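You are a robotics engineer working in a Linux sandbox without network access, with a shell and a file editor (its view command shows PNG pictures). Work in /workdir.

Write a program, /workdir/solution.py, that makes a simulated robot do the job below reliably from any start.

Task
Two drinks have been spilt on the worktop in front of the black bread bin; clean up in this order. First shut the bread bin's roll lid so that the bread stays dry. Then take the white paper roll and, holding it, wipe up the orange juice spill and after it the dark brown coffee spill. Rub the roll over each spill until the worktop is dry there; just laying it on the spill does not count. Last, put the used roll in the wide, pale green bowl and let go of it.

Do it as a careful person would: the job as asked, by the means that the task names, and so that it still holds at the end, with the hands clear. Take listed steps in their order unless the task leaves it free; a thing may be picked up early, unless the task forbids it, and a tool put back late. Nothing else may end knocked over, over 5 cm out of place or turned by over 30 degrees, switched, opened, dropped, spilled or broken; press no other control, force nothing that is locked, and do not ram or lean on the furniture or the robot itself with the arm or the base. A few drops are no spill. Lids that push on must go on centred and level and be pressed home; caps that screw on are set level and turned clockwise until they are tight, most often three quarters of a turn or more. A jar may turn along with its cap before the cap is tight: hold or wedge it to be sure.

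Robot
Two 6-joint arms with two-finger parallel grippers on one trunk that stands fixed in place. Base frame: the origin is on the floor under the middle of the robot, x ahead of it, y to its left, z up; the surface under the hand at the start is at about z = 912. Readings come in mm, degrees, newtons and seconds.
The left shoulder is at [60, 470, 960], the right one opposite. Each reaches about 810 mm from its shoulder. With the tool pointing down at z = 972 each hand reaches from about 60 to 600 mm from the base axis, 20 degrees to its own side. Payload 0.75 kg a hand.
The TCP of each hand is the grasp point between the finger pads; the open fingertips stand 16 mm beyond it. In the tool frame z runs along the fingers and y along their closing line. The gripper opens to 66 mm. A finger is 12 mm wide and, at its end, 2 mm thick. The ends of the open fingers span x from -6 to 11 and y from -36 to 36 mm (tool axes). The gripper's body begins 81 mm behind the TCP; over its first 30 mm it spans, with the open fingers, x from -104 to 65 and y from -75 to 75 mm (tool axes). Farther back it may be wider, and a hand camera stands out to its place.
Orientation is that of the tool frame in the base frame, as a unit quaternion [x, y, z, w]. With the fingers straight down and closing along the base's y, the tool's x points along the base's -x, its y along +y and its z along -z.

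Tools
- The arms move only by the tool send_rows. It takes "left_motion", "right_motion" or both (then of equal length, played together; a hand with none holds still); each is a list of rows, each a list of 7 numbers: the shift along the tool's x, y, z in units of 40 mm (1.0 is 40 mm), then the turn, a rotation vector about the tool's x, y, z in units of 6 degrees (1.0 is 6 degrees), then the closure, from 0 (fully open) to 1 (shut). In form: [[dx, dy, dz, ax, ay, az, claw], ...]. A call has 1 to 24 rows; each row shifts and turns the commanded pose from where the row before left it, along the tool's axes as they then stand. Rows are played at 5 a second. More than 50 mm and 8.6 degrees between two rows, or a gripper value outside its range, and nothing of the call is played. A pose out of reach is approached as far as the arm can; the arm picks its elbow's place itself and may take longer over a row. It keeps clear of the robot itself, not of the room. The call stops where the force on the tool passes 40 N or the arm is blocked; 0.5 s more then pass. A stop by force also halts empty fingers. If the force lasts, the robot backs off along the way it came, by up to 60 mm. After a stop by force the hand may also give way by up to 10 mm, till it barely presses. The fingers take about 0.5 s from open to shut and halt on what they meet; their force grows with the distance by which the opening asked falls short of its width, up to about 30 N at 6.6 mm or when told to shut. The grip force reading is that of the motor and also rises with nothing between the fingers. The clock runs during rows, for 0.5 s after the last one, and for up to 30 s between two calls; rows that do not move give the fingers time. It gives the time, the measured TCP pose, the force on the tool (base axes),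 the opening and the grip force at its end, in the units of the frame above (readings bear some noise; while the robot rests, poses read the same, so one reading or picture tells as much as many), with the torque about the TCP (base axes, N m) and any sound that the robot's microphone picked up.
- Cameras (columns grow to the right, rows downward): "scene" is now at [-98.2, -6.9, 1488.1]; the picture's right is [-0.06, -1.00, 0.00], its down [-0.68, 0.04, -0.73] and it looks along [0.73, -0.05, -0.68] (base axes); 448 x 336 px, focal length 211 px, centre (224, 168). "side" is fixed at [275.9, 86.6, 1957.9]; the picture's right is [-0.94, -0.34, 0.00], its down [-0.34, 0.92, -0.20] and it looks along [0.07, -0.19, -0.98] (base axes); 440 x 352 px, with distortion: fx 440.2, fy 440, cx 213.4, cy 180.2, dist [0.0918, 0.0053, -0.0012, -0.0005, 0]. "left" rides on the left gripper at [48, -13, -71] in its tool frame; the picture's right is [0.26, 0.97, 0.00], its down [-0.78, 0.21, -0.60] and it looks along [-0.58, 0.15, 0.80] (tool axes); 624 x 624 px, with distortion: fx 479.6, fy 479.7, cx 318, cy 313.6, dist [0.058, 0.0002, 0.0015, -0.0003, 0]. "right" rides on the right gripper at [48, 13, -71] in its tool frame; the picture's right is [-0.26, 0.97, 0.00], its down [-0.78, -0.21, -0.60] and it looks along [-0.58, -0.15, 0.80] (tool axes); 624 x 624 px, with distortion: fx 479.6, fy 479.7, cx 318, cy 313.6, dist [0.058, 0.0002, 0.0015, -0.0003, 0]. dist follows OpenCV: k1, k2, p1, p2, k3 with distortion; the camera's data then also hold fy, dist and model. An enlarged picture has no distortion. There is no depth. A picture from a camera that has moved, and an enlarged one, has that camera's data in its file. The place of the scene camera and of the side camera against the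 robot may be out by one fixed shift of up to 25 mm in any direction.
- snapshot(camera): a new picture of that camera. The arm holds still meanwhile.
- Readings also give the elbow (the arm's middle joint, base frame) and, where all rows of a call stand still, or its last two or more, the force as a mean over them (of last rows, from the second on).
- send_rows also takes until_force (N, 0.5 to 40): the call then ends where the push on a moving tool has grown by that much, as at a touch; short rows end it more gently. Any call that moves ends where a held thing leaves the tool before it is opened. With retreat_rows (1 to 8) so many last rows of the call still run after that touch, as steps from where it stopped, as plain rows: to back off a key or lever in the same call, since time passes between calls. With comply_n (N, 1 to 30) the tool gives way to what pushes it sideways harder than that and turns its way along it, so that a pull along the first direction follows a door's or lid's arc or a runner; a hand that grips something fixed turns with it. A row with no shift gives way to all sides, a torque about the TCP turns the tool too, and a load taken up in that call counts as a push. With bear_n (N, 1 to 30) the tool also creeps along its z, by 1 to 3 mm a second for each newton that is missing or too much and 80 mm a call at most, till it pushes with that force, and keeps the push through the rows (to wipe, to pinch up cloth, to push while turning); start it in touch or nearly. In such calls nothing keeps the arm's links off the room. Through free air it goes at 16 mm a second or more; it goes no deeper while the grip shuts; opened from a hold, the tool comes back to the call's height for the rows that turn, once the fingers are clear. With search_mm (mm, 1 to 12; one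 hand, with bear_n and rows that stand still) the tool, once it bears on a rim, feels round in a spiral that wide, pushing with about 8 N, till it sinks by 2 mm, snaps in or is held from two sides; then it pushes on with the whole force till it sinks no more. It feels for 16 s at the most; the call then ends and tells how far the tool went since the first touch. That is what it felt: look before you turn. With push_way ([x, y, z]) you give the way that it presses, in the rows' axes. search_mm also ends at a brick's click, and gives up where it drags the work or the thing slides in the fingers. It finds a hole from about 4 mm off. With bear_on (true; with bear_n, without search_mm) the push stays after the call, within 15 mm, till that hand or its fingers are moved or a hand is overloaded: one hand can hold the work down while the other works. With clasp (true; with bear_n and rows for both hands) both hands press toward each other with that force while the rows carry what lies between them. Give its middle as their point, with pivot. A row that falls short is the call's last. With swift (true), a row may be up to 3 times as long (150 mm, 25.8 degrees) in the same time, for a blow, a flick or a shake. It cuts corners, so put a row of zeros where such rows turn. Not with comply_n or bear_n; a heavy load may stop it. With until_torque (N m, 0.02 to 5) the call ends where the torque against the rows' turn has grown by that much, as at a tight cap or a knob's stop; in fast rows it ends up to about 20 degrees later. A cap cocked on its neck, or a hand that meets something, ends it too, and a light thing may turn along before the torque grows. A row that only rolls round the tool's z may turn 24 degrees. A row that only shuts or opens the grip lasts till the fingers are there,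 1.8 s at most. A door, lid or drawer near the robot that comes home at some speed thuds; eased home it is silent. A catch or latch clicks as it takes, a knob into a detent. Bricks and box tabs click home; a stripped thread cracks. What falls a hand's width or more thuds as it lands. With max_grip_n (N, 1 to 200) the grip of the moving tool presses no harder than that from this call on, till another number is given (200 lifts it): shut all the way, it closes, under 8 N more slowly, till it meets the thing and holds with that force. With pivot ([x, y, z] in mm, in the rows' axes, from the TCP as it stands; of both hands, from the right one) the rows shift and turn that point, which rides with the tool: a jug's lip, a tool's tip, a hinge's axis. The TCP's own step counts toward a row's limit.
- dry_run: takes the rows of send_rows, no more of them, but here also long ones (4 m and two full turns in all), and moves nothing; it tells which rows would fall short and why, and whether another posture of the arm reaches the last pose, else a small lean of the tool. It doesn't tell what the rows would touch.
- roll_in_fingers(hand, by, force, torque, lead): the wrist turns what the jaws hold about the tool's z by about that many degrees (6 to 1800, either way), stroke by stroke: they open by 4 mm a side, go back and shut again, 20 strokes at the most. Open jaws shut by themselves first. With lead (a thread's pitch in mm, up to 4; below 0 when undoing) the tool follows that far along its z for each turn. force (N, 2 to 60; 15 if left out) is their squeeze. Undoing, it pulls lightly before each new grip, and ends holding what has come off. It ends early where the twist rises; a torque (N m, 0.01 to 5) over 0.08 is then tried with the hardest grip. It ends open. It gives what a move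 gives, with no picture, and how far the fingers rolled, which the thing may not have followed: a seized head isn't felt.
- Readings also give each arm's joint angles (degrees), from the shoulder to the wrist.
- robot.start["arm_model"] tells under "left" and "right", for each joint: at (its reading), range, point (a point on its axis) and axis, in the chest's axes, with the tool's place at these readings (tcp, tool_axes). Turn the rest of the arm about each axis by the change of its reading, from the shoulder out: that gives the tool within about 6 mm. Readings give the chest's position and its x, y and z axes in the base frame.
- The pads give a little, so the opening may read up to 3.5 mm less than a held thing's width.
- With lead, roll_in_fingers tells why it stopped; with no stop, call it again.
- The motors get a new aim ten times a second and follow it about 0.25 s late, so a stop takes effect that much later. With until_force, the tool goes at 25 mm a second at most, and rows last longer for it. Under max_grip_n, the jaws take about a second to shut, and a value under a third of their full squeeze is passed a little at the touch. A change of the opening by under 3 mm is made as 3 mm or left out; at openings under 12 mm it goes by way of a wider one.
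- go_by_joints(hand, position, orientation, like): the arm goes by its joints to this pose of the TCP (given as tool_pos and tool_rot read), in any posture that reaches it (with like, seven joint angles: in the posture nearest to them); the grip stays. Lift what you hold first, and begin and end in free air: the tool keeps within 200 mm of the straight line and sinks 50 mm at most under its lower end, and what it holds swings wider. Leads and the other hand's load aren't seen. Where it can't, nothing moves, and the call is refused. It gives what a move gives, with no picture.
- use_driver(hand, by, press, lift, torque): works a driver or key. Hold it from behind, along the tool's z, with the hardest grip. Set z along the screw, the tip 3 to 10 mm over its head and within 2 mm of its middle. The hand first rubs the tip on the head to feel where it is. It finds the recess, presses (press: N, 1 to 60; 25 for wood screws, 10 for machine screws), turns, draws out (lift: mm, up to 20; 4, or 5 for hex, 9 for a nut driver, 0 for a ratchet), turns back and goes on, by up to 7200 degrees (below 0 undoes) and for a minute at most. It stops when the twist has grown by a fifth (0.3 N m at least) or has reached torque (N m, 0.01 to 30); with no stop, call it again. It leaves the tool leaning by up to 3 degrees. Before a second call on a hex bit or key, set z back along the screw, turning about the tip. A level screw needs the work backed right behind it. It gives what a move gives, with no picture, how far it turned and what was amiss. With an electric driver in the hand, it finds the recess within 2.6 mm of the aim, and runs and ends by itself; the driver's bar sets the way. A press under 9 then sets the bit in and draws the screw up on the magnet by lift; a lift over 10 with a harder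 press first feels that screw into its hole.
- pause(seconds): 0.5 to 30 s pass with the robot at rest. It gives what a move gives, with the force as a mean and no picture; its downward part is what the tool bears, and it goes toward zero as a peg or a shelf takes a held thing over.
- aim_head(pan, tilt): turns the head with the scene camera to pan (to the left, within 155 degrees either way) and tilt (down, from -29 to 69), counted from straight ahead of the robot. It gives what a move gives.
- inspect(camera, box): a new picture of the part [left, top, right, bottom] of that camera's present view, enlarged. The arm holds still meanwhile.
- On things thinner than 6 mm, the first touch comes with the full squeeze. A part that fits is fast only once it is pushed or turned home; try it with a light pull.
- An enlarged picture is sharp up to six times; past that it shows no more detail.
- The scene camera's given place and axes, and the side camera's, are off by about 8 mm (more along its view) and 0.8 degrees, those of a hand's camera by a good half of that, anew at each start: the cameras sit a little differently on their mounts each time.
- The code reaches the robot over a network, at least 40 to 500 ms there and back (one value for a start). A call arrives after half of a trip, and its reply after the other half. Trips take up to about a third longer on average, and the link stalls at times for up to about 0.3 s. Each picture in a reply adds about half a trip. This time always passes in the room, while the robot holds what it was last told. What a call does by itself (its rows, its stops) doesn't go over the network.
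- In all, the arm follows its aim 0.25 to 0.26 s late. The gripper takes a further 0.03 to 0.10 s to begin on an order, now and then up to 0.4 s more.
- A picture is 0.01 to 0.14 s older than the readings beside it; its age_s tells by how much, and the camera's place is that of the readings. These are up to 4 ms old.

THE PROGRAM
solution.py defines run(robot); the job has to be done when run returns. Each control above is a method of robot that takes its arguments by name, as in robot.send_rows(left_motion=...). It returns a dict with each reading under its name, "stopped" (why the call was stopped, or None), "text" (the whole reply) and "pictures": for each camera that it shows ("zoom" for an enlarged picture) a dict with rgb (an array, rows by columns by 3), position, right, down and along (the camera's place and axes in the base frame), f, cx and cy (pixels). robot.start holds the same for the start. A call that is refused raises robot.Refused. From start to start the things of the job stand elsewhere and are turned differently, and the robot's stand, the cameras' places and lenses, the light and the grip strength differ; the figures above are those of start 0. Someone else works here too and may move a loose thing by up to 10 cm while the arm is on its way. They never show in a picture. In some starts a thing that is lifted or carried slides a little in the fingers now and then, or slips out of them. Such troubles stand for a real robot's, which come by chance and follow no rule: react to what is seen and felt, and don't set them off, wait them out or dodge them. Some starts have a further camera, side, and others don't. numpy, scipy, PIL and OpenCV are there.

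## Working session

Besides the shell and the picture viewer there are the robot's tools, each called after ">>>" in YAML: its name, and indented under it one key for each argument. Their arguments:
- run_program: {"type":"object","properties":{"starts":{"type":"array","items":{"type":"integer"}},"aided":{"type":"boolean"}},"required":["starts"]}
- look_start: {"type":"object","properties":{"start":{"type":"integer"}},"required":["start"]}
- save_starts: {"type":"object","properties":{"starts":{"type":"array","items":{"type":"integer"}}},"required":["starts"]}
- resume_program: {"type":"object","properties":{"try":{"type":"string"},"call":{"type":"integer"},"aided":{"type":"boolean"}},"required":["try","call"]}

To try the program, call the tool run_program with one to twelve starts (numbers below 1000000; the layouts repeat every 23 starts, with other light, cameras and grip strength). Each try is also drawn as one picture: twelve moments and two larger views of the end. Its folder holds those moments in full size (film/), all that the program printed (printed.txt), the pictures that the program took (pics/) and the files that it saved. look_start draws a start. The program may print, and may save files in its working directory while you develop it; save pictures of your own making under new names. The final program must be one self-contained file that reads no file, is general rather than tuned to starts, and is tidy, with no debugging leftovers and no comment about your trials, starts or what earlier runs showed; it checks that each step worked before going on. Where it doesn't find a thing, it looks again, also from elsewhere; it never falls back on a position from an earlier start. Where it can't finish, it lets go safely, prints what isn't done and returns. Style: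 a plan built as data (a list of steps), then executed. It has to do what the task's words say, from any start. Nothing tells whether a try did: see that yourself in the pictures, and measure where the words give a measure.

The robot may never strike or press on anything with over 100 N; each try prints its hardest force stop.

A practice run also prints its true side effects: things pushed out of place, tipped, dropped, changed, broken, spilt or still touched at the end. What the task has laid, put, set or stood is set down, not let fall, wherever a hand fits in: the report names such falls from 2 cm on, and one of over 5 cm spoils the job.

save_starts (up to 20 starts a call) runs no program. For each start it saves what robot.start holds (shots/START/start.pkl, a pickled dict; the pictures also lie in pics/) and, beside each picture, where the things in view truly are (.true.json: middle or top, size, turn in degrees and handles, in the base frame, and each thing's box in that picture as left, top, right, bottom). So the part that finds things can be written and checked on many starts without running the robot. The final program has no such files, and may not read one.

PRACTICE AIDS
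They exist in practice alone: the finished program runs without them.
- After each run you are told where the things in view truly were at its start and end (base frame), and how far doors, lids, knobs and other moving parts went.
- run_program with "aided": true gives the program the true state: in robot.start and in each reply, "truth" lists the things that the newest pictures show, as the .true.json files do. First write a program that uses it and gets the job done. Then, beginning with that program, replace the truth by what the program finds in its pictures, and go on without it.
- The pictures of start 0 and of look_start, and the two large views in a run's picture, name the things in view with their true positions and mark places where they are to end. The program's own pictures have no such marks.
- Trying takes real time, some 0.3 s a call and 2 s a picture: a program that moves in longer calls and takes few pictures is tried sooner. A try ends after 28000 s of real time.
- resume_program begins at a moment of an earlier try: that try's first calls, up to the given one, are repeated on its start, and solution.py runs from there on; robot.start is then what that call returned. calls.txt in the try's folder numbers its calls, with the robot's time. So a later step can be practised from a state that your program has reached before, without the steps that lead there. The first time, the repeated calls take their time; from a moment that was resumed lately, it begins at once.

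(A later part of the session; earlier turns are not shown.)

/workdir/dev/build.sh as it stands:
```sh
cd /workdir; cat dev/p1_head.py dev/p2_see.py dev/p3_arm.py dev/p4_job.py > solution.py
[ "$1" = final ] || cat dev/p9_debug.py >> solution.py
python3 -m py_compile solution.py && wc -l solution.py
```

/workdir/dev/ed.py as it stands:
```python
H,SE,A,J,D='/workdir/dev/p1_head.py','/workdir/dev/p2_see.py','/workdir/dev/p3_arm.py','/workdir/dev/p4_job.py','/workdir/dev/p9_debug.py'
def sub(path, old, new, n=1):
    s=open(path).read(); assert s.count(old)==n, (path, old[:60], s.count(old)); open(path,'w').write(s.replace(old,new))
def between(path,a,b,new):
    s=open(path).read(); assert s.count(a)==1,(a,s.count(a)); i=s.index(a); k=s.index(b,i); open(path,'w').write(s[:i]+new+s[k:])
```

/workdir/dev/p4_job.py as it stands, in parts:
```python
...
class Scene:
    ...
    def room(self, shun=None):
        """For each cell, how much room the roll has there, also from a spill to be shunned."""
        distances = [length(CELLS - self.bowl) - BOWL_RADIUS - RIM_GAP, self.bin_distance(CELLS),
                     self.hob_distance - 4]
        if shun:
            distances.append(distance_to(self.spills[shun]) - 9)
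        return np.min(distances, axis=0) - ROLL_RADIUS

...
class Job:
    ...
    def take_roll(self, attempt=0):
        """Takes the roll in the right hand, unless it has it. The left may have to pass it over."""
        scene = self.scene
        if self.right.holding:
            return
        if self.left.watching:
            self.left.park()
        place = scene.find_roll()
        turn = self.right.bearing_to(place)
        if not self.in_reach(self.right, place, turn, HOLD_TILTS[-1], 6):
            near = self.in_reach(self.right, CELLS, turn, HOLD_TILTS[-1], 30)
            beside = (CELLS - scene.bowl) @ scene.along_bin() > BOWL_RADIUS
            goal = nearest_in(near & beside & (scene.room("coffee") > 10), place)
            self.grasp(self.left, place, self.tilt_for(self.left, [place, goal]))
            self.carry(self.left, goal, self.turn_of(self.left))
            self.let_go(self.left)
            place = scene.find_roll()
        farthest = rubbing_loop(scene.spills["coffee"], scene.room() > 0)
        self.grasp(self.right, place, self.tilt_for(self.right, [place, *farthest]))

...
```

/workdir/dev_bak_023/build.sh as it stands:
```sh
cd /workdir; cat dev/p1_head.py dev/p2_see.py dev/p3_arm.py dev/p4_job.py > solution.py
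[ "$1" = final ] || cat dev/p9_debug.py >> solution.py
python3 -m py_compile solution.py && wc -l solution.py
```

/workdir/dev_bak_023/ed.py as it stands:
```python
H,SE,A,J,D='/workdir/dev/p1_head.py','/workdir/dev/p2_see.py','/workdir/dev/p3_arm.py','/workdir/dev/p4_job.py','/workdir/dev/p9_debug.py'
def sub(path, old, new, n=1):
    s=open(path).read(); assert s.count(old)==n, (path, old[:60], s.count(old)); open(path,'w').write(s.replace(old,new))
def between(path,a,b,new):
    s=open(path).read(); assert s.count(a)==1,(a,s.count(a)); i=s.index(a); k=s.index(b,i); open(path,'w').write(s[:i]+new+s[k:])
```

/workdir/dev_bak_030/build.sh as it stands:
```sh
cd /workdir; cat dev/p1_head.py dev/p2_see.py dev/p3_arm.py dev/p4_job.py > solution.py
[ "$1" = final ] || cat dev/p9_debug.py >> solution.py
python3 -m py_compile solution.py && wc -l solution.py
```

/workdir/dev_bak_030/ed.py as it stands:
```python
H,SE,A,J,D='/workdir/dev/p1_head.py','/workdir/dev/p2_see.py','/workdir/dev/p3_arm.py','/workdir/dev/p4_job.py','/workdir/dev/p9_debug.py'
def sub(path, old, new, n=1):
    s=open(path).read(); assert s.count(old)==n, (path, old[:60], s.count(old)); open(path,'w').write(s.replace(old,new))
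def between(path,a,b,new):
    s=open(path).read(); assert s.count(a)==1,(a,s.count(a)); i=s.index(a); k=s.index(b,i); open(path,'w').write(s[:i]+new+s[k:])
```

>>> run_program:
  starts: [118,111,112]
  aided: true

```text
start 118: the program ran to its end; ended at 98 s after 70 calls; force stops 0; side effects: toilet roll4 is still touched; toilet roll4 was laid on the spill, not wiped over it; picture: runs/033_start118/film.png
truly, at the start (base frame, mm): bread bin roll middle [822.0, -175.0, 1076.0], turned to 48.0 degrees (shut 0.0, open 68.0); toilet roll middle [482.0, 41.0, 962.0], turned 45.0 degrees; pasta bowl4 top [390.0, -170.0, 919.0], turned 0.0 degrees; checked tea towel middle [418.0, 390.0, 982.0], its own corners [[427.0, 264.0, 931.0], [443.0, 476.0, 920.0], [399.0, 515.0, 969.0], [411.0, 284.0, 941.0]], 25% lying open; pasta bowl middle [390.0, -170.0, 935.0], turned 0.0 degrees; food tub middle [535.0, 463.0, 978.0], turned 0.0 degrees; food tub middle [535.0, 465.0, 961.0], turned 0.0 degrees; glass middle [588.0, 303.0, 978.0], turned 0.0 degrees; washing machine power button middle [299.0, -289.0, 776.0], slid to -0.0 (shut 0.0, open 2.0); dish rack middle [627.0, 395.0, 976.0], turned 0.0 degrees; washing machine start button middle [299.0, -344.0, 776.0], slid to -0.0 (shut 0.0, open 2.0); washing machine program dial middle [291.0, -66.0, 776.0], turned to -0.0 degrees (shut 0.0, open 315.0); mixing bowl middle [700.0, 467.0, 983.0], turned 0.0 degrees
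truly, at the end (base frame, mm): bread bin roll middle [720.0, -175.0, 1037.0], turned to -0.0 degrees (shut 0.0, open 68.0); toilet roll middle [421.0, -18.0, 964.0], turned 79.0 degrees; pasta bowl4 top [390.0, -171.0, 919.0], turned -1.0 degrees; pasta bowl middle [390.0, -171.0, 935.0], turned -1.0 degrees; checked tea towel middle [418.0, 390.0, 982.0], its own corners [[427.0, 264.0, 931.0], [443.0, 476.0, 920.0], [399.0, 515.0, 969.0], [411.0, 284.0, 941.0]], 25% lying open; washing machine program dial middle [291.0, -66.0, 776.0], turned to -0.0 degrees (shut 0.0, open 315.0); washing machine soap drawer middle [382.0, 102.0, 770.0], slid to 0.0 (shut 0.0, open 200.0); food tub middle [535.0, 463.0, 978.0], turned 0.0 degrees; food tub middle [535.0, 465.0, 961.0], turned 0.0 degrees; slice of bread middle [789.0, -95.0, 925.0]; washing machine power button middle [299.0, -289.0, 776.0], slid to -0.0 (shut 0.0, open 2.0); glass middle [588.0, 303.0, 978.0], turned 0.0 degrees; bread bin middle [789.0, -175.0, 1005.0], turned -90.0 degrees; slice of bread middle [789.0, -235.0, 925.0]; washing machine start button middle [299.0, -344.0, 776.0], slid to -0.0 (shut 0.0, open 2.0); dish rack middle [627.0, 395.0, 976.0], turned 0.0 degrees
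truly, parts that move: bread bin roll turns from 0 (shut) to 68 (open) degrees: 48 at the start, -0 to 48 on the way, -0 at the end; washing machine power button slides from 0 (shut) to 2 (open) mm: -0 at the start, -0 to -0 on the way, -0 at the end; washing machine start button slides from 0 (shut) to 2 (open) mm: -0 at the start, -0 to -0 on the way, -0 at the end; washing machine program dial turns from 0 (shut) to 315 (open) degrees: -0 at the start, -0 to -0 on the way, -0 at the end; oven function knob turns from 0 (shut) to 270 (open) degrees: 0 at the start, 0 to 0 on the way, 0 at the end; left wall socket switch turns from -7 (shut) to 7 (open) degrees: 7 at the start, 7 to 7 on the way, 7 at the end; right wall socket switch turns from -7 (shut) to 7 (open) degrees: 7 at the start, 7 to 7 on the way, 7 at the end; washing machine soap drawer slides from 0 (shut) to 200 (open) mm: 0 at the start, 0 to 0 on the way, 0 at the end
Done.

start 111: the program ran to its end; ended at 105 s after 74 calls; force stops 0; side effects: toilet roll4 is still touched; toilet roll4 was laid on the spill, not wiped over it; picture: runs/033_start111/film.png
truly, at the start (base frame, mm): bread bin roll middle [822.0, -175.0, 1076.0], turned to 48.0 degrees (shut 0.0, open 68.0); toilet roll middle [504.0, 30.0, 962.0], turned -169.0 degrees; pasta bowl4 top [390.0, -170.0, 919.0], turned 0.0 degrees; checked tea towel middle [418.0, 390.0, 982.0], its own corners [[427.0, 264.0, 931.0], [443.0, 476.0, 920.0], [399.0, 515.0, 969.0], [411.0, 284.0, 941.0]], 25% lying open; pasta bowl middle [390.0, -170.0, 935.0], turned 0.0 degrees; food tub middle [535.0, 463.0, 978.0], turned 0.0 degrees; food tub middle [535.0, 465.0, 961.0], turned 0.0 degrees; glass middle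 [588.0, 303.0, 978.0], turned 0.0 degrees; dish rack middle [627.0, 395.0, 976.0], turned 0.0 degrees; washing machine power button middle [299.0, -289.0, 776.0], slid to -0.0 (shut 0.0, open 2.0); washing machine program dial middle [291.0, -66.0, 776.0], turned to -0.0 degrees (shut 0.0, open 315.0); washing machine start button middle [299.0, -344.0, 776.0], slid to -0.0 (shut 0.0, open 2.0); mixing bowl middle [700.0, 467.0, 983.0], turned 0.0 degrees
truly, at the end (base frame, mm): bread bin roll middle [720.0, -175.0, 1037.0], turned to -0.0 degrees (shut 0.0, open 68.0); toilet roll middle [455.0, -17.0, 963.0], turned -153.0 degrees; pasta bowl4 top [390.0, -170.0, 919.0], turned 0.0 degrees; pasta bowl middle [390.0, -170.0, 935.0], turned 0.0 degrees; checked tea towel middle [418.0, 390.0, 982.0], its own corners [[427.0, 264.0, 931.0], [443.0, 476.0, 920.0], [399.0, 515.0, 969.0], [411.0, 284.0, 941.0]], 25% lying open; washing machine soap drawer middle [382.0, 102.0, 770.0], slid to 0.0 (shut 0.0, open 200.0); washing machine program dial middle [291.0, -66.0, 776.0], turned to -0.0 degrees (shut 0.0, open 315.0); food tub middle [535.0, 463.0, 978.0], turned 0.0 degrees; slice of bread middle [789.0, -95.0, 925.0]; food tub middle [535.0, 465.0, 961.0], turned 0.0 degrees; glass middle [588.0, 303.0, 978.0], turned 0.0 degrees; bread bin middle [789.0, -175.0, 1005.0], turned -90.0 degrees; slice of bread middle [789.0, -235.0, 925.0]; washing machine power button middle [299.0, -289.0, 776.0], slid to -0.0 (shut 0.0, open 2.0); dish rack middle [627.0, 395.0, 976.0], turned 0.0 degrees; washing machine start button middle [299.0, -344.0, 776.0], slid to -0.0 (shut 0.0, open 2.0)
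truly, parts that move: bread bin roll turns from 0 (shut) to 68 (open) degrees: 48 at the start, -0 to 48 on the way, -0 at the end; washing machine power button slides from 0 (shut) to 2 (open) mm: -0 at the start, -0 to -0 on the way, -0 at the end; washing machine program dial turns from 0 (shut) to 315 (open) degrees: -0 at the start, -0 to -0 on the way, -0 at the end; washing machine start button slides from 0 (shut) to 2 (open) mm: -0 at the start, -0 to -0 on the way, -0 at the end; oven function knob turns from 0 (shut) to 270 (open) degrees: 0 at the start, 0 to 0 on the way, 0 at the end; left wall socket switch turns from -7 (shut) to 7 (open) degrees: 7 at the start, 7 to 7 on the way, 7 at the end; right wall socket switch turns from -7 (shut) to 7 (open) degrees: 7 at the start, 7 to 7 on the way, 7 at the end; washing machine soap drawer slides from 0 (shut) to 200 (open) mm: 0 at the start, 0 to 0 on the way, 0 at the end
Done.

start 112: the program ran to its end; ended at 98 s after 64 calls; force stops 0; side effects: toilet roll4 is still touched; toilet roll4 was laid on the spill, not wiped over it; picture: runs/033_start112/film.png
truly, at the start (base frame, mm): bread bin roll middle [772.0, -175.0, 1076.0], turned to 48.0 degrees (shut 0.0, open 68.0); toilet roll middle [455.0, 27.0, 962.0], turned 175.0 degrees; pasta bowl4 top [340.0, -170.0, 919.0], turned 0.0 degrees; checked tea towel middle [368.0, 390.0, 982.0], its own corners [[377.0, 264.0, 931.0], [393.0, 476.0, 920.0], [349.0, 515.0, 969.0], [361.0, 284.0, 941.0]], 25% lying open; pasta bowl middle [340.0, -170.0, 935.0], turned 0.0 degrees; food tub middle [485.0, 463.0, 978.0], turned 0.0 degrees; food tub middle [485.0, 465.0, 961.0], turned 0.0 degrees; glass middle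 [538.0, 303.0, 978.0], turned 0.0 degrees; dish rack middle [577.0, 395.0, 976.0], turned 0.0 degrees; mixing bowl middle [650.0, 467.0, 983.0], turned 0.0 degrees; dish brush middle [677.0, 645.0, 1030.0], turned 1.0 degrees; bowl middle [650.0, 322.0, 964.0], turned 0.0 degrees; washing machine program dial middle [241.0, -66.0, 776.0], turned to -0.0 degrees (shut 0.0, open 315.0)
truly, at the end (base frame, mm): bread bin roll middle [670.0, -175.0, 1037.0], turned to -0.0 degrees (shut 0.0, open 68.0); toilet roll middle [434.0, 4.0, 962.0], turned 171.0 degrees; pasta bowl4 top [340.0, -170.0, 919.0], turned 0.0 degrees; pasta bowl middle [340.0, -170.0, 935.0], turned 0.0 degrees; checked tea towel middle [368.0, 390.0, 982.0], its own corners [[377.0, 264.0, 931.0], [393.0, 476.0, 920.0], [349.0, 515.0, 969.0], [361.0, 284.0, 941.0]], 25% lying open; food tub middle [485.0, 463.0, 978.0], turned 0.0 degrees; food tub middle [485.0, 465.0, 961.0], turned 0.0 degrees; washing machine soap drawer middle [332.0, 102.0, 770.0], slid to 0.0 (shut 0.0, open 200.0); slice of bread middle [739.0, -95.0, 925.0]; washing machine program dial middle [241.0, -66.0, 776.0], turned to -0.0 degrees (shut 0.0, open 315.0); glass middle [538.0, 303.0, 978.0], turned 0.0 degrees; bread bin middle [739.0, -175.0, 1005.0], turned -90.0 degrees; slice of bread middle [739.0, -235.0, 925.0]; dish rack middle [577.0, 395.0, 976.0], turned 0.0 degrees; bowl middle [650.0, 322.0, 964.0], turned 0.0 degrees; mixing bowl middle [650.0, 467.0, 983.0], turned 0.0 degrees
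truly, parts that move: bread bin roll turns from 0 (shut) to 68 (open) degrees: 48 at the start, -0 to 48 on the way, -0 at the end; washing machine program dial turns from 0 (shut) to 315 (open) degrees: -0 at the start, -0 to -0 on the way, -0 at the end; oven function knob turns from 0 (shut) to 270 (open) degrees: 0 at the start, 0 to 0 on the way, 0 at the end; washing machine start button slides from 0 (shut) to 2 (open) mm: -0 at the start, -0 to -0 on the way, -0 at the end; left wall socket switch turns from -7 (shut) to 7 (open) degrees: 7 at the start, 7 to 7 on the way, 7 at the end; washing machine soap drawer slides from 0 (shut) to 200 (open) mm: 0 at the start, 0 to 0 on the way, 0 at the end; washing machine power button slides from 0 (shut) to 2 (open) mm: -0 at the start, -0 to -0 on the way, -0 at the end
Done.
```

```bash
cd /workdir/dev; python3 - <<'EOF'
from ed import *
sub(J,'(scene.room("coffee") > 10), place)','(scene.room("coffee") > 16), place)')
EOF
cd ..; bash dev/build.sh
```

```text
1231 solution.py
```

>>> run_program:
  starts: [119,116,125,126,127,128,129,130,132,134,135,136]

```text
start 119: the program ran to its end; ended at 567 s after 263 calls; force stops 1, the hardest at 40 N; side effects: none; picture: runs/034_start119/film.png
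truly, at the start (base frame, mm): bread bin roll middle [772.0, -225.0, 1076.0], turned to 48.0 degrees (shut 0.0, open 68.0); toilet roll middle [394.0, -9.0, 962.0], turned 149.0 degrees; pasta bowl4 top [340.0, -220.0, 919.0], turned 0.0 degrees; checked tea towel middle [368.0, 340.0, 982.0], its own corners [[377.0, 214.0, 931.0], [393.0, 426.0, 920.0], [349.0, 465.0, 969.0], [361.0, 234.0, 941.0]], 25% lying open; pasta bowl middle [340.0, -220.0, 935.0], turned 0.0 degrees; food tub middle [485.0, 413.0, 978.0], turned 0.0 degrees; food tub middle [485.0, 415.0, 961.0], turned 0.0 degrees; glass middle [538.0, 253.0, 978.0], turned 0.0 degrees; dish rack middle [577.0, 345.0, 976.0], turned 0.0 degrees; dish brush middle [677.0, 595.0, 1030.0], turned 1.0 degrees; mixing bowl middle [650.0, 417.0, 983.0], turned 0.0 degrees; washing machine power button middle [249.0, -339.0, 776.0], slid to -0.0 (shut 0.0, open 2.0); washing machine start button middle [249.0, -394.0, 776.0], slid to -0.0 (shut 0.0, open 2.0); bottle brush middle [720.0, 553.0, 1032.0], turned 0.0 degrees
truly, at the end (base frame, mm): bread bin roll middle [679.0, -220.0, 1037.0], turned to -0.0 degrees (shut 0.0, open 68.0); toilet roll middle [329.0, -201.0, 969.0], turned 95.0 degrees; pasta bowl4 top [330.0, -206.0, 919.0], turned 1.0 degrees; checked tea towel middle [368.0, 340.0, 982.0], its own corners [[377.0, 214.0, 931.0], [393.0, 426.0, 920.0], [349.0, 465.0, 969.0], [361.0, 234.0, 941.0]], 25% lying open; food tub middle [485.0, 413.0, 978.0], turned 0.0 degrees; food tub middle [485.0, 415.0, 961.0], turned 0.0 degrees; pasta bowl middle [330.0, -206.0, 935.0], turned 1.0 degrees; glass middle [538.0, 253.0, 978.0], turned 0.0 degrees; dish rack middle [577.0, 345.0, 976.0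], turned 0.0 degrees; dish brush middle [677.0, 595.0, 1030.0], turned 1.0 degrees; mixing bowl middle [650.0, 417.0, 983.0], turned 0.0 degrees; oven function knob middle [268.0, -600.0, 788.0], turned to 0.0 degrees (shut 0.0, open 270.0); large frying pan middle [592.0, -580.0, 954.0], turned 154.0 degrees; bottle brush middle [720.0, 553.0, 1032.0], turned 0.0 degrees
truly, parts that move: bread bin roll turns from 0 (shut) to 68 (open) degrees: 48 at the start, -0 to 48 on the way, -0 at the end; washing machine power button slides from 0 (shut) to 2 (open) mm: -0 at the start, -0 to -0 on the way, -0 at the end; washing machine start button slides from 0 (shut) to 2 (open) mm: -0 at the start, -0 to -0 on the way, -0 at the end; oven function knob turns from 0 (shut) to 270 (open) degrees: 0 at the start, 0 to 0 on the way, 0 at the end; oven temperature knob turns from 0 (shut) to 260 (open) degrees: 0 at the start, 0 to 0 on the way, 0 at the end; left wall socket switch turns from -7 (shut) to 7 (open) degrees: 7 at the start, 7 to 7 on the way, 7 at the end; right wall socket switch turns from -7 (shut) to 7 (open) degrees: 7 at the start, 7 to 7 on the way, 7 at the end; washing machine soap drawer slides from 0 (shut) to 200 (open) mm: 0 at the start, 0 to 0 on the way, 0 at the end
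wipe up the juice: the roll had turned in the fingers
wipe up the coffee: the roll had turned in the fingers
wipe up the coffee: the roll had turned in the fingers
wipe up the coffee: stopped: stopped in row 15 (right hand): the force on the tool passed its limit at 40 N (the readings are from after the stop); the commanded pose is now the measured one
Done.

start 116: the program ran to its end; ended at 528 s after 188 calls; force stops 0; side effects: none; picture: runs/034_start116/film.png
truly, at the start (base frame, mm): bread bin roll middle [822.0, -175.0, 1076.0], turned to 48.0 degrees (shut 0.0, open 68.0); toilet roll middle [410.0, 20.0, 962.0], turned -6.0 degrees; pasta bowl4 top [390.0, -170.0, 919.0], turned 0.0 degrees; checked tea towel middle [418.0, 390.0, 982.0], its own corners [[427.0, 264.0, 931.0], [443.0, 476.0, 920.0], [399.0, 515.0, 969.0], [411.0, 284.0, 941.0]], 25% lying open; pasta bowl middle [390.0, -170.0, 935.0], turned 0.0 degrees; food tub middle [535.0, 463.0, 978.0], turned 0.0 degrees; food tub middle [535.0, 465.0, 961.0], turned 0.0 degrees; glass middle [588.0, 303.0, 978.0], turned 0.0 degrees; dish rack middle [627.0, 395.0, 976.0], turned 0.0 degrees; washing machine power button middle [299.0, -289.0, 776.0], slid to -0.0 (shut 0.0, open 2.0); washing machine program dial middle [291.0, -66.0, 776.0], turned to -0.0 degrees (shut 0.0, open 315.0); washing machine start button middle [299.0, -344.0, 776.0], slid to -0.0 (shut 0.0, open 2.0); mixing bowl middle [700.0, 467.0, 983.0], turned 0.0 degrees
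truly, at the end (base frame, mm): bread bin roll middle [728.0, -170.0, 1037.0], turned to -0.0 degrees (shut 0.0, open 68.0); toilet roll middle [372.0, -149.0, 969.0], turned -26.0 degrees; pasta bowl4 top [376.0, -152.0, 919.0], turned -1.0 degrees; checked tea towel middle [418.0, 390.0, 982.0], its own corners [[427.0, 264.0, 931.0], [443.0, 476.0, 920.0], [399.0, 515.0, 969.0], [411.0, 284.0, 941.0]], 25% lying open; food tub middle [535.0, 463.0, 978.0], turned 0.0 degrees; food tub middle [535.0, 465.0, 961.0], turned 0.0 degrees; glass middle [588.0, 303.0, 978.0], turned 0.0 degrees; oven function knob middle [318.0, -550.0, 788.0], turned to 0.0 degrees (shut 0.0, open 270.0); pasta bowl middle [376.0, -152.0, 935.0], turned -1.0 degrees; dish rack middle [627.0, 395.0, 976.0], turned 0.0 degrees; mixing bowl middle [700.0, 467.0, 983.0], turned 0.0 degrees
truly, parts that move: bread bin roll turns from 0 (shut) to 68 (open) degrees: 48 at the start, -0 to 48 on the way, -0 at the end; washing machine power button slides from 0 (shut) to 2 (open) mm: -0 at the start, -0 to -0 on the way, -0 at the end; washing machine program dial turns from 0 (shut) to 315 (open) degrees: -0 at the start, -0 to -0 on the way, -0 at the end; washing machine start button slides from 0 (shut) to 2 (open) mm: -0 at the start, -0 to -0 on the way, -0 at the end; oven function knob turns from 0 (shut) to 270 (open) degrees: 0 at the start, 0 to 0 on the way, 0 at the end; oven temperature knob turns from 0 (shut) to 260 (open) degrees: 0 at the start, 0 to 0 on the way, 0 at the end; left wall socket switch turns from -7 (shut) to 7 (open) degrees: 7 at the start, 7 to 7 on the way, 7 at the end; washing machine soap drawer slides from 0 (shut) to 200 (open) mm: 0 at the start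, 0 to 0 on the way, 0 at the end
Done.

start 125: the program ran to its end; ended at 371 s after 152 calls; force stops 0; side effects: none; picture: runs/034_start125/film.png
truly, at the start (base frame, mm): bread bin roll middle [822.0, -175.0, 1076.0], turned to 48.0 degrees (shut 0.0, open 68.0); toilet roll middle [403.0, 39.0, 962.0], turned 38.0 degrees; pasta bowl4 top [390.0, -170.0, 919.0], turned 0.0 degrees; checked tea towel middle [418.0, 390.0, 982.0], its own corners [[427.0, 264.0, 931.0], [443.0, 476.0, 920.0], [399.0, 515.0, 969.0], [411.0, 284.0, 941.0]], 25% lying open; pasta bowl middle [390.0, -170.0, 935.0], turned 0.0 degrees; food tub middle [535.0, 463.0, 978.0], turned 0.0 degrees; food tub middle [535.0, 465.0, 961.0], turned 0.0 degrees; glass middle [588.0, 303.0, 978.0], turned 0.0 degrees; dish rack middle [627.0, 395.0, 976.0], turned 0.0 degrees; washing machine power button middle [299.0, -289.0, 776.0], slid to -0.0 (shut 0.0, open 2.0); washing machine program dial middle [291.0, -66.0, 776.0], turned to -0.0 degrees (shut 0.0, open 315.0); washing machine start button middle [299.0, -344.0, 776.0], slid to -0.0 (shut 0.0, open 2.0); mixing bowl middle [700.0, 467.0, 983.0], turned 0.0 degrees
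truly, at the end (base frame, mm): bread bin roll middle [727.0, -171.0, 1037.0], turned to -0.0 degrees (shut 0.0, open 68.0); toilet roll middle [375.0, -155.0, 969.0], turned 2.0 degrees; pasta bowl4 top [379.0, -157.0, 919.0], turned -1.0 degrees; checked tea towel middle [418.0, 390.0, 982.0], its own corners [[427.0, 264.0, 931.0], [443.0, 476.0, 920.0], [399.0, 515.0, 969.0], [411.0, 284.0, 941.0]], 25% lying open; food tub middle [535.0, 463.0, 978.0], turned 0.0 degrees; food tub middle [535.0, 465.0, 961.0], turned 0.0 degrees; glass middle [588.0, 303.0, 978.0], turned 0.0 degrees; oven function knob middle [318.0, -550.0, 788.0], turned to 0.0 degrees (shut 0.0, open 270.0); pasta bowl middle [379.0, -157.0, 935.0], turned -1.0 degrees; dish rack middle [627.0, 395.0, 976.0], turned 0.0 degrees; mixing bowl middle [700.0, 467.0, 983.0], turned 0.0 degrees
truly, parts that move: bread bin roll turns from 0 (shut) to 68 (open) degrees: 48 at the start, -0 to 48 on the way, -0 at the end; washing machine power button slides from 0 (shut) to 2 (open) mm: -0 at the start, -0 to -0 on the way, -0 at the end; washing machine program dial turns from 0 (shut) to 315 (open) degrees: -0 at the start, -0 to -0 on the way, -0 at the end; washing machine start button slides from 0 (shut) to 2 (open) mm: -0 at the start, -0 to -0 on the way, -0 at the end; oven function knob turns from 0 (shut) to 270 (open) degrees: 0 at the start, 0 to 0 on the way, 0 at the end; oven temperature knob turns from 0 (shut) to 260 (open) degrees: 0 at the start, 0 to 0 on the way, 0 at the end; left wall socket switch turns from -7 (shut) to 7 (open) degrees: 7 at the start, 7 to 7 on the way, 7 at the end; right wall socket switch turns from -7 (shut) to 7 (open) degrees: 7 at the start,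 7 to 7 on the way, 7 at the end
Done.

start 126: the program ran to its end; ended at 496 s after 191 calls; force stops 0; side effects: none; picture: runs/034_start126/film.png
truly, at the start (base frame, mm): bread bin roll middle [822.0, -175.0, 1076.0], turned to 48.0 degrees (shut 0.0, open 68.0); toilet roll middle [404.0, 39.0, 962.0], turned -9.0 degrees; pasta bowl4 top [390.0, -170.0, 919.0], turned 0.0 degrees; checked tea towel middle [418.0, 390.0, 982.0], its own corners [[427.0, 264.0, 931.0], [443.0, 476.0, 920.0], [399.0, 515.0, 969.0], [411.0, 284.0, 941.0]], 25% lying open; pasta bowl middle [390.0, -170.0, 935.0], turned 0.0 degrees; food tub middle [535.0, 463.0, 978.0], turned 0.0 degrees; food tub middle [535.0, 465.0, 961.0], turned 0.0 degrees; glass middle [588.0, 303.0, 978.0], turned 0.0 degrees; dish rack middle [627.0, 395.0, 976.0], turned 0.0 degrees; washing machine power button middle [299.0, -289.0, 776.0], slid to -0.0 (shut 0.0, open 2.0); washing machine program dial middle [291.0, -66.0, 776.0], turned to -0.0 degrees (shut 0.0, open 315.0); washing machine start button middle [299.0, -344.0, 776.0], slid to -0.0 (shut 0.0, open 2.0); mixing bowl middle [700.0, 467.0, 983.0], turned 0.0 degrees
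truly, at the end (base frame, mm): bread bin roll middle [729.0, -170.0, 1037.0], turned to -0.0 degrees (shut 0.0, open 68.0); toilet roll middle [379.0, -144.0, 972.0], turned -38.0 degrees; pasta bowl4 top [379.0, -153.0, 919.0], turned 1.0 degrees; checked tea towel middle [418.0, 390.0, 982.0], its own corners [[427.0, 264.0, 931.0], [443.0, 476.0, 920.0], [399.0, 515.0, 969.0], [411.0, 284.0, 941.0]], 25% lying open; food tub middle [535.0, 463.0, 978.0], turned 0.0 degrees; food tub middle [535.0, 465.0, 961.0], turned 0.0 degrees; glass middle [588.0, 303.0, 978.0], turned 0.0 degrees; oven function knob middle [318.0, -550.0, 788.0], turned to 0.0 degrees (shut 0.0, open 270.0); pasta bowl middle [379.0, -153.0, 935.0], turned 1.0 degrees; dish rack middle [627.0, 395.0, 976.0], turned 0.0 degrees; mixing bowl middle [700.0, 467.0, 983.0], turned 0.0 degrees
truly, parts that move: bread bin roll turns from 0 (shut) to 68 (open) degrees: 48 at the start, -0 to 48 on the way, -0 at the end; washing machine power button slides from 0 (shut) to 2 (open) mm: -0 at the start, -0 to -0 on the way, -0 at the end; washing machine program dial turns from 0 (shut) to 315 (open) degrees: -0 at the start, -0 to -0 on the way, -0 at the end; washing machine start button slides from 0 (shut) to 2 (open) mm: -0 at the start, -0 to -0 on the way, -0 at the end; oven function knob turns from 0 (shut) to 270 (open) degrees: 0 at the start, 0 to 0 on the way, 0 at the end; oven temperature knob turns from 0 (shut) to 260 (open) degrees: 0 at the start, 0 to 0 on the way, 0 at the end; left wall socket switch turns from -7 (shut) to 7 (open) degrees: 7 at the start, 7 to 7 on the way, 7 at the end; right wall socket switch turns from -7 (shut) to 7 (open) degrees: 7 at the start,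 7 to 7 on the way, 7 at the end
take the paper roll: the roll's core is not where it was
Done.

start 127: the program ran to its end; ended at 422 s after 172 calls; force stops 0; side effects: none; picture: runs/034_start127/film.png
truly, at the start (base frame, mm): bread bin roll middle [772.0, -175.0, 1076.0], turned to 48.0 degrees (shut 0.0, open 68.0); toilet roll middle [375.0, 40.0, 962.0], turned -73.0 degrees; pasta bowl4 top [340.0, -170.0, 919.0], turned 0.0 degrees; checked tea towel middle [368.0, 390.0, 982.0], its own corners [[377.0, 264.0, 931.0], [393.0, 476.0, 920.0], [349.0, 515.0, 969.0], [361.0, 284.0, 941.0]], 25% lying open; pasta bowl middle [340.0, -170.0, 935.0], turned 0.0 degrees; food tub middle [485.0, 463.0, 978.0], turned 0.0 degrees; food tub middle [485.0, 465.0, 961.0], turned 0.0 degrees; glass middle [538.0, 303.0, 978.0], turned 0.0 degrees; dish rack middle [577.0, 395.0, 976.0], turned 0.0 degrees; mixing bowl middle [650.0, 467.0, 983.0], turned 0.0 degrees; washing machine power button middle [249.0, -289.0, 776.0], slid to -0.0 (shut 0.0, open 2.0); dish brush middle [677.0, 645.0, 1030.0], turned 1.0 degrees; washing machine start button middle [249.0, -344.0, 776.0], slid to -0.0 (shut 0.0, open 2.0); bowl middle [650.0, 322.0, 964.0], turned 0.0 degrees; washing machine program dial middle [241.0, -66.0, 776.0], turned to -0.0 degrees (shut 0.0, open 315.0)
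truly, at the end (base frame, mm): bread bin roll middle [677.0, -171.0, 1037.0], turned to -0.0 degrees (shut 0.0, open 68.0); toilet roll middle [327.0, -156.0, 969.0], turned -101.0 degrees; pasta bowl4 top [331.0, -158.0, 919.0], turned 1.0 degrees; checked tea towel middle [368.0, 390.0, 982.0], its own corners [[377.0, 264.0, 931.0], [393.0, 476.0, 920.0], [349.0, 515.0, 969.0], [361.0, 284.0, 941.0]], 25% lying open; food tub middle [485.0, 463.0, 978.0], turned 0.0 degrees; food tub middle [485.0, 465.0, 961.0], turned 0.0 degrees; glass middle [538.0, 303.0, 978.0], turned 0.0 degrees; dish rack middle [577.0, 395.0, 976.0], turned 0.0 degrees; pasta bowl middle [331.0, -158.0, 935.0], turned 1.0 degrees; mixing bowl middle [650.0, 467.0, 983.0], turned 0.0 degrees; oven function knob middle [268.0, -550.0, 788.0], turned to 0.0 degrees (shut 0.0, open 270.0); large frying pan middle [592.0, -530.0, 954.0], turned 154.0 degrees; bowl middle [650.0, 322.0, 964.0], turned 0.0 degrees
truly, parts that move: bread bin roll turns from 0 (shut) to 68 (open) degrees: 48 at the start, -0 to 48 on the way, -0 at the end; washing machine power button slides from 0 (shut) to 2 (open) mm: -0 at the start, -0 to -0 on the way, -0 at the end; washing machine start button slides from 0 (shut) to 2 (open) mm: -0 at the start, -0 to -0 on the way, -0 at the end; washing machine program dial turns from 0 (shut) to 315 (open) degrees: -0 at the start, -0 to -0 on the way, -0 at the end; oven function knob turns from 0 (shut) to 270 (open) degrees: 0 at the start, 0 to 0 on the way, 0 at the end; oven temperature knob turns from 0 (shut) to 260 (open) degrees: 0 at the start, 0 to 0 on the way, 0 at the end; left wall socket switch turns from -7 (shut) to 7 (open) degrees: 7 at the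 start, 7 to 7 on the way, 7 at the end; right wall socket switch turns from -7 (shut) to 7 (open) degrees: 7 at the start, 7 to 7 on the way, 7 at the end
Done.

start 128: the program ran to its end; ended at 701 s after 431 calls; force stops 0; side effects: toilet roll4 was laid on the spill, not wiped over it; toilet roll was let fall 3 cm into its place; picture: runs/034_start128/film.png
truly, at the start (base frame, mm): bread bin roll middle [822.0, -175.0, 1076.0], turned to 48.0 degrees (shut 0.0, open 68.0); toilet roll middle [415.0, 44.0, 962.0], turned -92.0 degrees; pasta bowl4 top [390.0, -170.0, 919.0], turned 0.0 degrees; checked tea towel middle [418.0, 390.0, 982.0], its own corners [[427.0, 264.0, 931.0], [443.0, 476.0, 920.0], [399.0, 515.0, 969.0], [411.0, 284.0, 941.0]], 25% lying open; pasta bowl middle [390.0, -170.0, 935.0], turned 0.0 degrees; food tub middle [535.0, 463.0, 978.0], turned 0.0 degrees; food tub middle [535.0, 465.0, 961.0], turned 0.0 degrees; glass middle [588.0, 303.0, 978.0], turned 0.0 degrees; washing machine power button middle [299.0, -289.0, 776.0], slid to -0.0 (shut 0.0, open 2.0); dish rack middle [627.0, 395.0, 976.0], turned 0.0 degrees; washing machine start button middle [299.0, -344.0, 776.0], slid to -0.0 (shut 0.0, open 2.0); washing machine program dial middle [291.0, -66.0, 776.0], turned to -0.0 degrees (shut 0.0, open 315.0); mixing bowl middle [700.0, 467.0, 983.0], turned 0.0 degrees
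truly, at the end (base frame, mm): bread bin roll middle [720.0, -175.0, 1037.0], turned to -0.0 degrees (shut 0.0, open 68.0); toilet roll middle [593.0, -36.0, 962.0], turned 174.0 degrees; pasta bowl4 top [390.0, -170.0, 919.0], turned 0.0 degrees; checked tea towel middle [418.0, 390.0, 982.0], its own corners [[427.0, 264.0, 931.0], [443.0, 476.0, 920.0], [399.0, 515.0, 969.0], [411.0, 284.0, 941.0]], 25% lying open; food tub middle [535.0, 463.0, 978.0], turned 0.0 degrees; food tub middle [535.0, 465.0, 961.0], turned 0.0 degrees; glass middle [588.0, 303.0, 978.0], turned 0.0 degrees; pasta bowl middle [390.0, -170.0, 935.0], turned 0.0 degrees; oven function knob middle [318.0, -550.0, 788.0], turned to 0.0 degrees (shut 0.0, open 270.0); dish rack middle [627.0, 395.0, 976.0], turned 0.0 degrees; mixing bowl middle [700.0, 467.0, 983.0], turned 0.0 degrees
truly, parts that move: bread bin roll turns from 0 (shut) to 68 (open) degrees: 48 at the start, -0 to 48.9 on the way, -0 at the end; washing machine power button slides from 0 (shut) to 2 (open) mm: -0 at the start, -0 to -0 on the way, -0 at the end; washing machine start button slides from 0 (shut) to 2 (open) mm: -0 at the start, -0 to -0 on the way, -0 at the end; washing machine program dial turns from 0 (shut) to 315 (open) degrees: -0 at the start, -0 to -0 on the way, -0 at the end; oven function knob turns from 0 (shut) to 270 (open) degrees: 0 at the start, 0 to 0 on the way, 0 at the end; oven temperature knob turns from 0 (shut) to 260 (open) degrees: 0 at the start, 0 to 0 on the way, 0 at the end; left wall socket switch turns from -7 (shut) to 7 (open) degrees: 7 at the start, 7 to 7 on the way, 7 at the end; right wall socket switch turns from -7 (shut) to 7 (open) degrees: 7 at the start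, 7 to 7 on the way, 7 at the end
wipe up the juice: the roll slipped out
wipe up the juice: the roll slipped out
wipe up the juice: the finger does not go into the core
wipe up the juice: the finger does not go into the core
wipe up the juice: the finger does not go into the core
wipe up the juice: the finger does not go into the core
wipe up the juice: the finger does not go into the core
wipe up the juice: the finger does not go into the core
wipe up the juice: the finger does not go into the core
wipe up the juice: the roll's core is not clear
wipe up the juice: the finger does not go into the core
wipe up the juice: the finger does not go into the core
Not done: wipe up the juice; wipe up the coffee; put the roll in the bowl; make sure that the bin is still shut

start 129: the program ran to its end; ended at 91 s after 54 calls; force stops 0; side effects: toilet roll4 was laid on the spill, not wiped over it; picture: runs/034_start129/film.png
truly, at the start (base frame, mm): bread bin roll middle [822.0, -175.0, 1076.0], turned to 48.0 degrees (shut 0.0, open 68.0); toilet roll middle [382.0, 80.0, 962.0], turned -7.0 degrees; pasta bowl4 top [390.0, -170.0, 919.0], turned 0.0 degrees; checked tea towel middle [418.0, 390.0, 982.0], its own corners [[427.0, 264.0, 931.0], [443.0, 476.0, 920.0], [399.0, 515.0, 969.0], [411.0, 284.0, 941.0]], 25% lying open; pasta bowl middle [390.0, -170.0, 935.0], turned 0.0 degrees; food tub middle [535.0, 463.0, 978.0], turned 0.0 degrees; food tub middle [535.0, 465.0, 961.0], turned 0.0 degrees; glass middle [588.0, 303.0, 978.0], turned 0.0 degrees; dish rack middle [627.0, 395.0, 976.0], turned 0.0 degrees; washing machine power button middle [299.0, -289.0, 776.0], slid to -0.0 (shut 0.0, open 2.0); washing machine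 program dial middle [291.0, -66.0, 776.0], turned to -0.0 degrees (shut 0.0, open 315.0); washing machine start button middle [299.0, -344.0, 776.0], slid to -0.0 (shut 0.0, open 2.0); mixing bowl middle [700.0, 467.0, 983.0], turned 0.0 degrees
truly, at the end (base frame, mm): bread bin roll middle [796.0, -175.0, 1075.0], turned to 36.8 degrees (shut 0.0, open 68.0); toilet roll middle [382.0, 80.0, 962.0], turned -7.0 degrees; pasta bowl4 top [390.0, -170.0, 919.0], turned 0.0 degrees; checked tea towel middle [418.0, 390.0, 982.0], its own corners [[427.0, 264.0, 931.0], [443.0, 476.0, 920.0], [399.0, 515.0, 969.0], [411.0, 284.0, 941.0]], 25% lying open; food tub middle [535.0, 463.0, 978.0], turned 0.0 degrees; food tub middle [535.0, 465.0, 961.0], turned 0.0 degrees; glass middle [588.0, 303.0, 978.0], turned 0.0 degrees; pasta bowl middle [390.0, -170.0, 935.0], turned 0.0 degrees; oven function knob middle [318.0, -550.0, 788.0], turned to 0.0 degrees (shut 0.0, open 270.0); dish rack middle [627.0, 395.0, 976.0], turned 0.0 degrees; mixing bowl middle [700.0, 467.0, 983.0], turned 0.0 degrees
truly, parts that move: bread bin roll turns from 0 (shut) to 68 (open) degrees: 48 at the start, 36.8 to 48.9 on the way, 36.8 at the end; washing machine power button slides from 0 (shut) to 2 (open) mm: -0 at the start, -0 to -0 on the way, -0 at the end; washing machine program dial turns from 0 (shut) to 315 (open) degrees: -0 at the start, -0 to -0 on the way, -0 at the end; washing machine start button slides from 0 (shut) to 2 (open) mm: -0 at the start, -0 to -0 on the way, -0 at the end; oven function knob turns from 0 (shut) to 270 (open) degrees: 0 at the start, 0 to 0 on the way, 0 at the end; oven temperature knob turns from 0 (shut) to 260 (open) degrees: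 0 at the start, 0 to 0 on the way, 0 at the end; right wall socket switch turns from -7 (shut) to 7 (open) degrees: 7 at the start, 7 to 7 on the way, 7 at the end; left wall socket switch turns from -7 (shut) to 7 (open) degrees: 7 at the start, 7 to 7 on the way, 7 at the end
shut the bread bin: the lid's handle is not clear
shut the bread bin: the lid's handle is not clear
shut the bread bin: the lid's handle is not clear
shut the bread bin: the lid's handle is not clear
Not done: shut the bread bin; take the paper roll; wipe up the juice; wipe up the coffee; put the roll in the bowl; make sure that the bin is still shut

start 130: the program ran to its end; ended at 447 s after 177 calls; force stops 0; side effects: none; picture: runs/034_start130/film.png
truly, at the start (base frame, mm): bread bin roll middle [772.0, -175.0, 1076.0], turned to 48.0 degrees (shut 0.0, open 68.0); toilet roll middle [477.0, 29.0, 962.0], turned 103.0 degrees; pasta bowl4 top [340.0, -170.0, 919.0], turned 0.0 degrees; checked tea towel middle [368.0, 390.0, 982.0], its own corners [[377.0, 264.0, 931.0], [393.0, 476.0, 920.0], [349.0, 515.0, 969.0], [361.0, 284.0, 941.0]], 25% lying open; pasta bowl middle [340.0, -170.0, 935.0], turned 0.0 degrees; food tub middle [485.0, 463.0, 978.0], turned 0.0 degrees; food tub middle [485.0, 465.0, 961.0], turned 0.0 degrees; glass middle [538.0, 303.0, 978.0], turned 0.0 degrees; dish rack middle [577.0, 395.0, 976.0], turned 0.0 degrees; mixing bowl middle [650.0, 467.0, 983.0], turned 0.0 degrees; dish brush middle [677.0, 645.0, 1030.0], turned 1.0 degrees; washing machine start button middle [249.0, -344.0, 776.0], slid to -0.0 (shut 0.0, open 2.0); bowl middle [650.0, 322.0, 964.0], turned 0.0 degrees; washing machine program dial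 middle [241.0, -66.0, 776.0], turned to -0.0 degrees (shut 0.0, open 315.0)
truly, at the end (base frame, mm): bread bin roll middle [676.0, -172.0, 1037.0], turned to -0.0 degrees (shut 0.0, open 68.0); toilet roll middle [333.0, -153.0, 969.0], turned 87.0 degrees; pasta bowl4 top [329.0, -156.0, 919.0], turned 1.0 degrees; checked tea towel middle [368.0, 390.0, 982.0], its own corners [[377.0, 264.0, 931.0], [393.0, 476.0, 920.0], [349.0, 515.0, 969.0], [361.0, 284.0, 941.0]], 25% lying open; food tub middle [485.0, 463.0, 978.0], turned 0.0 degrees; food tub middle [485.0, 465.0, 961.0], turned 0.0 degrees; glass middle [538.0, 303.0, 978.0], turned 0.0 degrees; dish rack middle [577.0, 395.0, 976.0], turned 0.0 degrees; mixing bowl middle [650.0, 467.0, 983.0], turned 0.0 degrees; oven function knob middle [268.0, -550.0, 788.0], turned to 0.0 degrees (shut 0.0, open 270.0); pasta bowl middle [329.0, -156.0, 935.0], turned 1.0 degrees; large frying pan middle [592.0, -530.0, 954.0], turned 154.0 degrees; bowl middle [650.0, 322.0, 964.0], turned 0.0 degrees
truly, parts that move: bread bin roll turns from 0 (shut) to 68 (open) degrees: 48 at the start, -0 to 48 on the way, -0 at the end; washing machine start button slides from 0 (shut) to 2 (open) mm: -0 at the start, -0 to -0 on the way, -0 at the end; washing machine program dial turns from 0 (shut) to 315 (open) degrees: -0 at the start, -0 to -0 on the way, -0 at the end; oven function knob turns from 0 (shut) to 270 (open) degrees: 0 at the start, 0 to 0 on the way, 0 at the end; oven temperature knob turns from 0 (shut) to 260 (open) degrees: 0 at the start, 0 to 0 on the way, 0 at the end; washing machine power button slides from 0 (shut) to 2 (open) mm: -0 at the start, -0 to -0 on the way, -0 at the end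; left wall socket switch turns from -7 (shut) to 7 (open) degrees: 7 at the start, 7 to 7 on the way, 7 at the end; right wall socket switch turns from -7 (shut) to 7 (open) degrees: 7 at the start, 7 to 7 on the way, 7 at the end
Done.

start 132: the program ran to its end; ended at 499 s after 196 calls; force stops 0; side effects: none; picture: runs/034_start132/film.png
truly, at the start (base frame, mm): bread bin roll middle [822.0, -175.0, 1076.0], turned to 48.0 degrees (shut 0.0, open 68.0); toilet roll middle [474.0, 48.0, 962.0], turned 3.0 degrees; pasta bowl4 top [390.0, -170.0, 919.0], turned 0.0 degrees; checked tea towel middle [418.0, 390.0, 982.0], its own corners [[427.0, 264.0, 931.0], [443.0, 476.0, 920.0], [399.0, 515.0, 969.0], [411.0, 284.0, 941.0]], 25% lying open; pasta bowl middle [390.0, -170.0, 935.0], turned 0.0 degrees; food tub middle [535.0, 463.0, 978.0], turned 0.0 degrees; food tub middle [535.0, 465.0, 961.0], turned 0.0 degrees; glass middle [588.0, 303.0, 978.0], turned 0.0 degrees; dish rack middle [627.0, 395.0, 976.0], turned 0.0 degrees; washing machine power button middle [299.0, -289.0, 776.0], slid to -0.0 (shut 0.0, open 2.0); washing machine program dial middle [291.0, -66.0, 776.0], turned to -0.0 degrees (shut 0.0, open 315.0); washing machine start button middle [299.0, -344.0, 776.0], slid to -0.0 (shut 0.0, open 2.0); mixing bowl middle [700.0, 467.0, 983.0], turned 0.0 degrees
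truly, at the end (base frame, mm): bread bin roll middle [728.0, -171.0, 1037.0], turned to -0.0 degrees (shut 0.0, open 68.0); toilet roll middle [374.0, -151.0, 969.0], turned -26.0 degrees; pasta bowl4 top [379.0, -153.0, 919.0], turned 2.0 degrees; checked tea towel middle [418.0, 390.0, 982.0], its own corners [[427.0, 264.0, 931.0], [443.0, 476.0, 920.0], [399.0, 515.0, 969.0], [411.0, 284.0, 941.0]], 25% lying open; food tub middle [535.0, 463.0, 978.0], turned 0.0 degrees; food tub middle [535.0, 465.0, 961.0], turned 0.0 degrees; glass middle [588.0, 303.0, 978.0], turned 0.0 degrees; oven function knob middle [318.0, -550.0, 788.0], turned to 0.0 degrees (shut 0.0, open 270.0); pasta bowl middle [379.0, -153.0, 935.0], turned 2.0 degrees; dish rack middle [627.0, 395.0, 976.0], turned 0.0 degrees; mixing bowl middle [700.0, 467.0, 983.0], turned 0.0 degrees
truly, parts that move: bread bin roll turns from 0 (shut) to 68 (open) degrees: 48 at the start, -0 to 48 on the way, -0 at the end; washing machine power button slides from 0 (shut) to 2 (open) mm: -0 at the start, -0 to -0 on the way, -0 at the end; washing machine program dial turns from 0 (shut) to 315 (open) degrees: -0 at the start, -0 to -0 on the way, -0 at the end; washing machine start button slides from 0 (shut) to 2 (open) mm: -0 at the start, -0 to -0 on the way, -0 at the end; oven function knob turns from 0 (shut) to 270 (open) degrees: 0 at the start, 0 to 0 on the way, 0 at the end; oven temperature knob turns from 0 (shut) to 260 (open) degrees: 0 at the start, 0 to 0 on the way, 0 at the end; left wall socket switch turns from -7 (shut) to 7 (open) degrees: 7 at the start, 7 to 7 on the way, 7 at the end; washing machine soap drawer slides from 0 (shut) to 200 (open) mm: 0 at the start,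 0 to 0 on the way, 0 at the end
take the paper roll: the roll's core is not where it was
Done.

start 134: the program ran to its end; ended at 432 s after 191 calls; force stops 3, the hardest at 40 N; side effects: none; picture: runs/034_start134/film.png
truly, at the start (base frame, mm): bread bin roll middle [822.0, -175.0, 1076.0], turned to 48.0 degrees (shut 0.0, open 68.0); toilet roll middle [504.0, 30.0, 962.0], turned -169.0 degrees; pasta bowl4 top [390.0, -170.0, 919.0], turned 0.0 degrees; checked tea towel middle [418.0, 390.0, 982.0], its own corners [[427.0, 264.0, 931.0], [443.0, 476.0, 920.0], [399.0, 515.0, 969.0], [411.0, 284.0, 941.0]], 25% lying open; pasta bowl middle [390.0, -170.0, 935.0], turned 0.0 degrees; food tub middle [535.0, 463.0, 978.0], turned 0.0 degrees; food tub middle [535.0, 465.0, 961.0], turned 0.0 degrees; glass middle [588.0, 303.0, 978.0], turned 0.0 degrees; washing machine power button middle [299.0, -289.0, 776.0], slid to -0.0 (shut 0.0, open 2.0); dish rack middle [627.0, 395.0, 976.0], turned 0.0 degrees; washing machine program dial middle [291.0, -66.0, 776.0], turned to -0.0 degrees (shut 0.0, open 315.0); washing machine start button middle [299.0, -344.0, 776.0], slid to -0.0 (shut 0.0, open 2.0); mixing bowl middle [700.0, 467.0, 983.0], turned 0.0 degrees
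truly, at the end (base frame, mm): bread bin roll middle [727.0, -171.0, 1037.0], turned to -0.0 degrees (shut 0.0, open 68.0); toilet roll middle [383.0, -155.0, 971.0], turned -179.0 degrees; pasta bowl4 top [378.0, -158.0, 919.0], turned -2.0 degrees; checked tea towel middle [418.0, 390.0, 982.0], its own corners [[427.0, 264.0, 931.0], [443.0, 476.0, 920.0], [399.0, 515.0, 969.0], [411.0, 284.0, 941.0]], 25% lying open; food tub middle [535.0, 463.0, 978.0], turned 0.0 degrees; food tub middle [535.0, 465.0, 961.0], turned 0.0 degrees; glass middle [588.0, 303.0, 978.0], turned 0.0 degrees; oven function knob middle [318.0, -550.0, 788.0], turned to 0.0 degrees (shut 0.0, open 270.0); pasta bowl middle [378.0, -158.0, 935.0], turned -2.0 degrees; dish rack middle [627.0, 395.0, 976.0], turned 0.0 degrees; mixing bowl middle [700.0, 467.0, 983.0], turned 0.0 degrees
truly, parts that move: bread bin roll turns from 0 (shut) to 68 (open) degrees: 48 at the start, -0 to 48 on the way, -0 at the end; washing machine power button slides from 0 (shut) to 2 (open) mm: -0 at the start, -0 to -0 on the way, -0 at the end; washing machine program dial turns from 0 (shut) to 315 (open) degrees: -0 at the start, -0 to -0 on the way, -0 at the end; washing machine start button slides from 0 (shut) to 2 (open) mm: -0 at the start, -0 to -0 on the way, -0 at the end; oven function knob turns from 0 (shut) to 270 (open) degrees: 0 at the start, 0 to 0 on the way, 0 at the end; oven temperature knob turns from 0 (shut) to 260 (open) degrees: 0 at the start, 0 to 0 on the way, 0 at the end; left wall socket switch turns from -7 (shut) to 7 (open) degrees: 7 at the start, 7 to 7 on the way, 7 at the end; right wall socket switch turns from -7 (shut) to 7 (open) degrees: 7 at the start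, 7 to 7 on the way, 7 at the end
wipe up the juice: the roll slipped out
wipe up the juice: stopped: stopped in row 5 (right hand): the force on the tool passed its limit at 40 N (the readings are from after the stop); the commanded pose is now the measured one
wipe up the juice: stopped: stopped in row 3 (right hand): the force on the tool passed its limit at 40 N (the readings are from after the stop); the commanded pose is now the measured one
wipe up the juice: stopped: stopped in row 3 (right hand): the force on the tool passed its limit at 40 N (the readings are from after the stop); the commanded pose is now the measured one
Done.

start 135: the program ran to its end; ended at 469 s after 175 calls; force stops 0; side effects: none; picture: runs/034_start135/film.png
truly, at the start (base frame, mm): bread bin roll middle [772.0, -175.0, 1076.0], turned to 48.0 degrees (shut 0.0, open 68.0); toilet roll middle [455.0, 27.0, 962.0], turned 175.0 degrees; pasta bowl4 top [340.0, -170.0, 919.0], turned 0.0 degrees; checked tea towel middle [368.0, 390.0, 982.0], its own corners [[377.0, 264.0, 931.0], [393.0, 476.0, 920.0], [349.0, 515.0, 969.0], [361.0, 284.0, 941.0]], 25% lying open; pasta bowl middle [340.0, -170.0, 935.0], turned 0.0 degrees; food tub middle [485.0, 463.0, 978.0], turned 0.0 degrees; food tub middle [485.0, 465.0, 961.0], turned 0.0 degrees; glass middle [538.0, 303.0, 978.0], turned 0.0 degrees; dish rack middle [577.0, 395.0, 976.0], turned 0.0 degrees; mixing bowl middle [650.0, 467.0, 983.0], turned 0.0 degrees; dish brush middle [677.0, 645.0, 1030.0], turned 1.0 degrees; washing machine program dial middle [241.0, -66.0, 776.0], turned to -0.0 degrees (shut 0.0, open 315.0); bowl middle [650.0, 322.0, 964.0], turned 0.0 degrees
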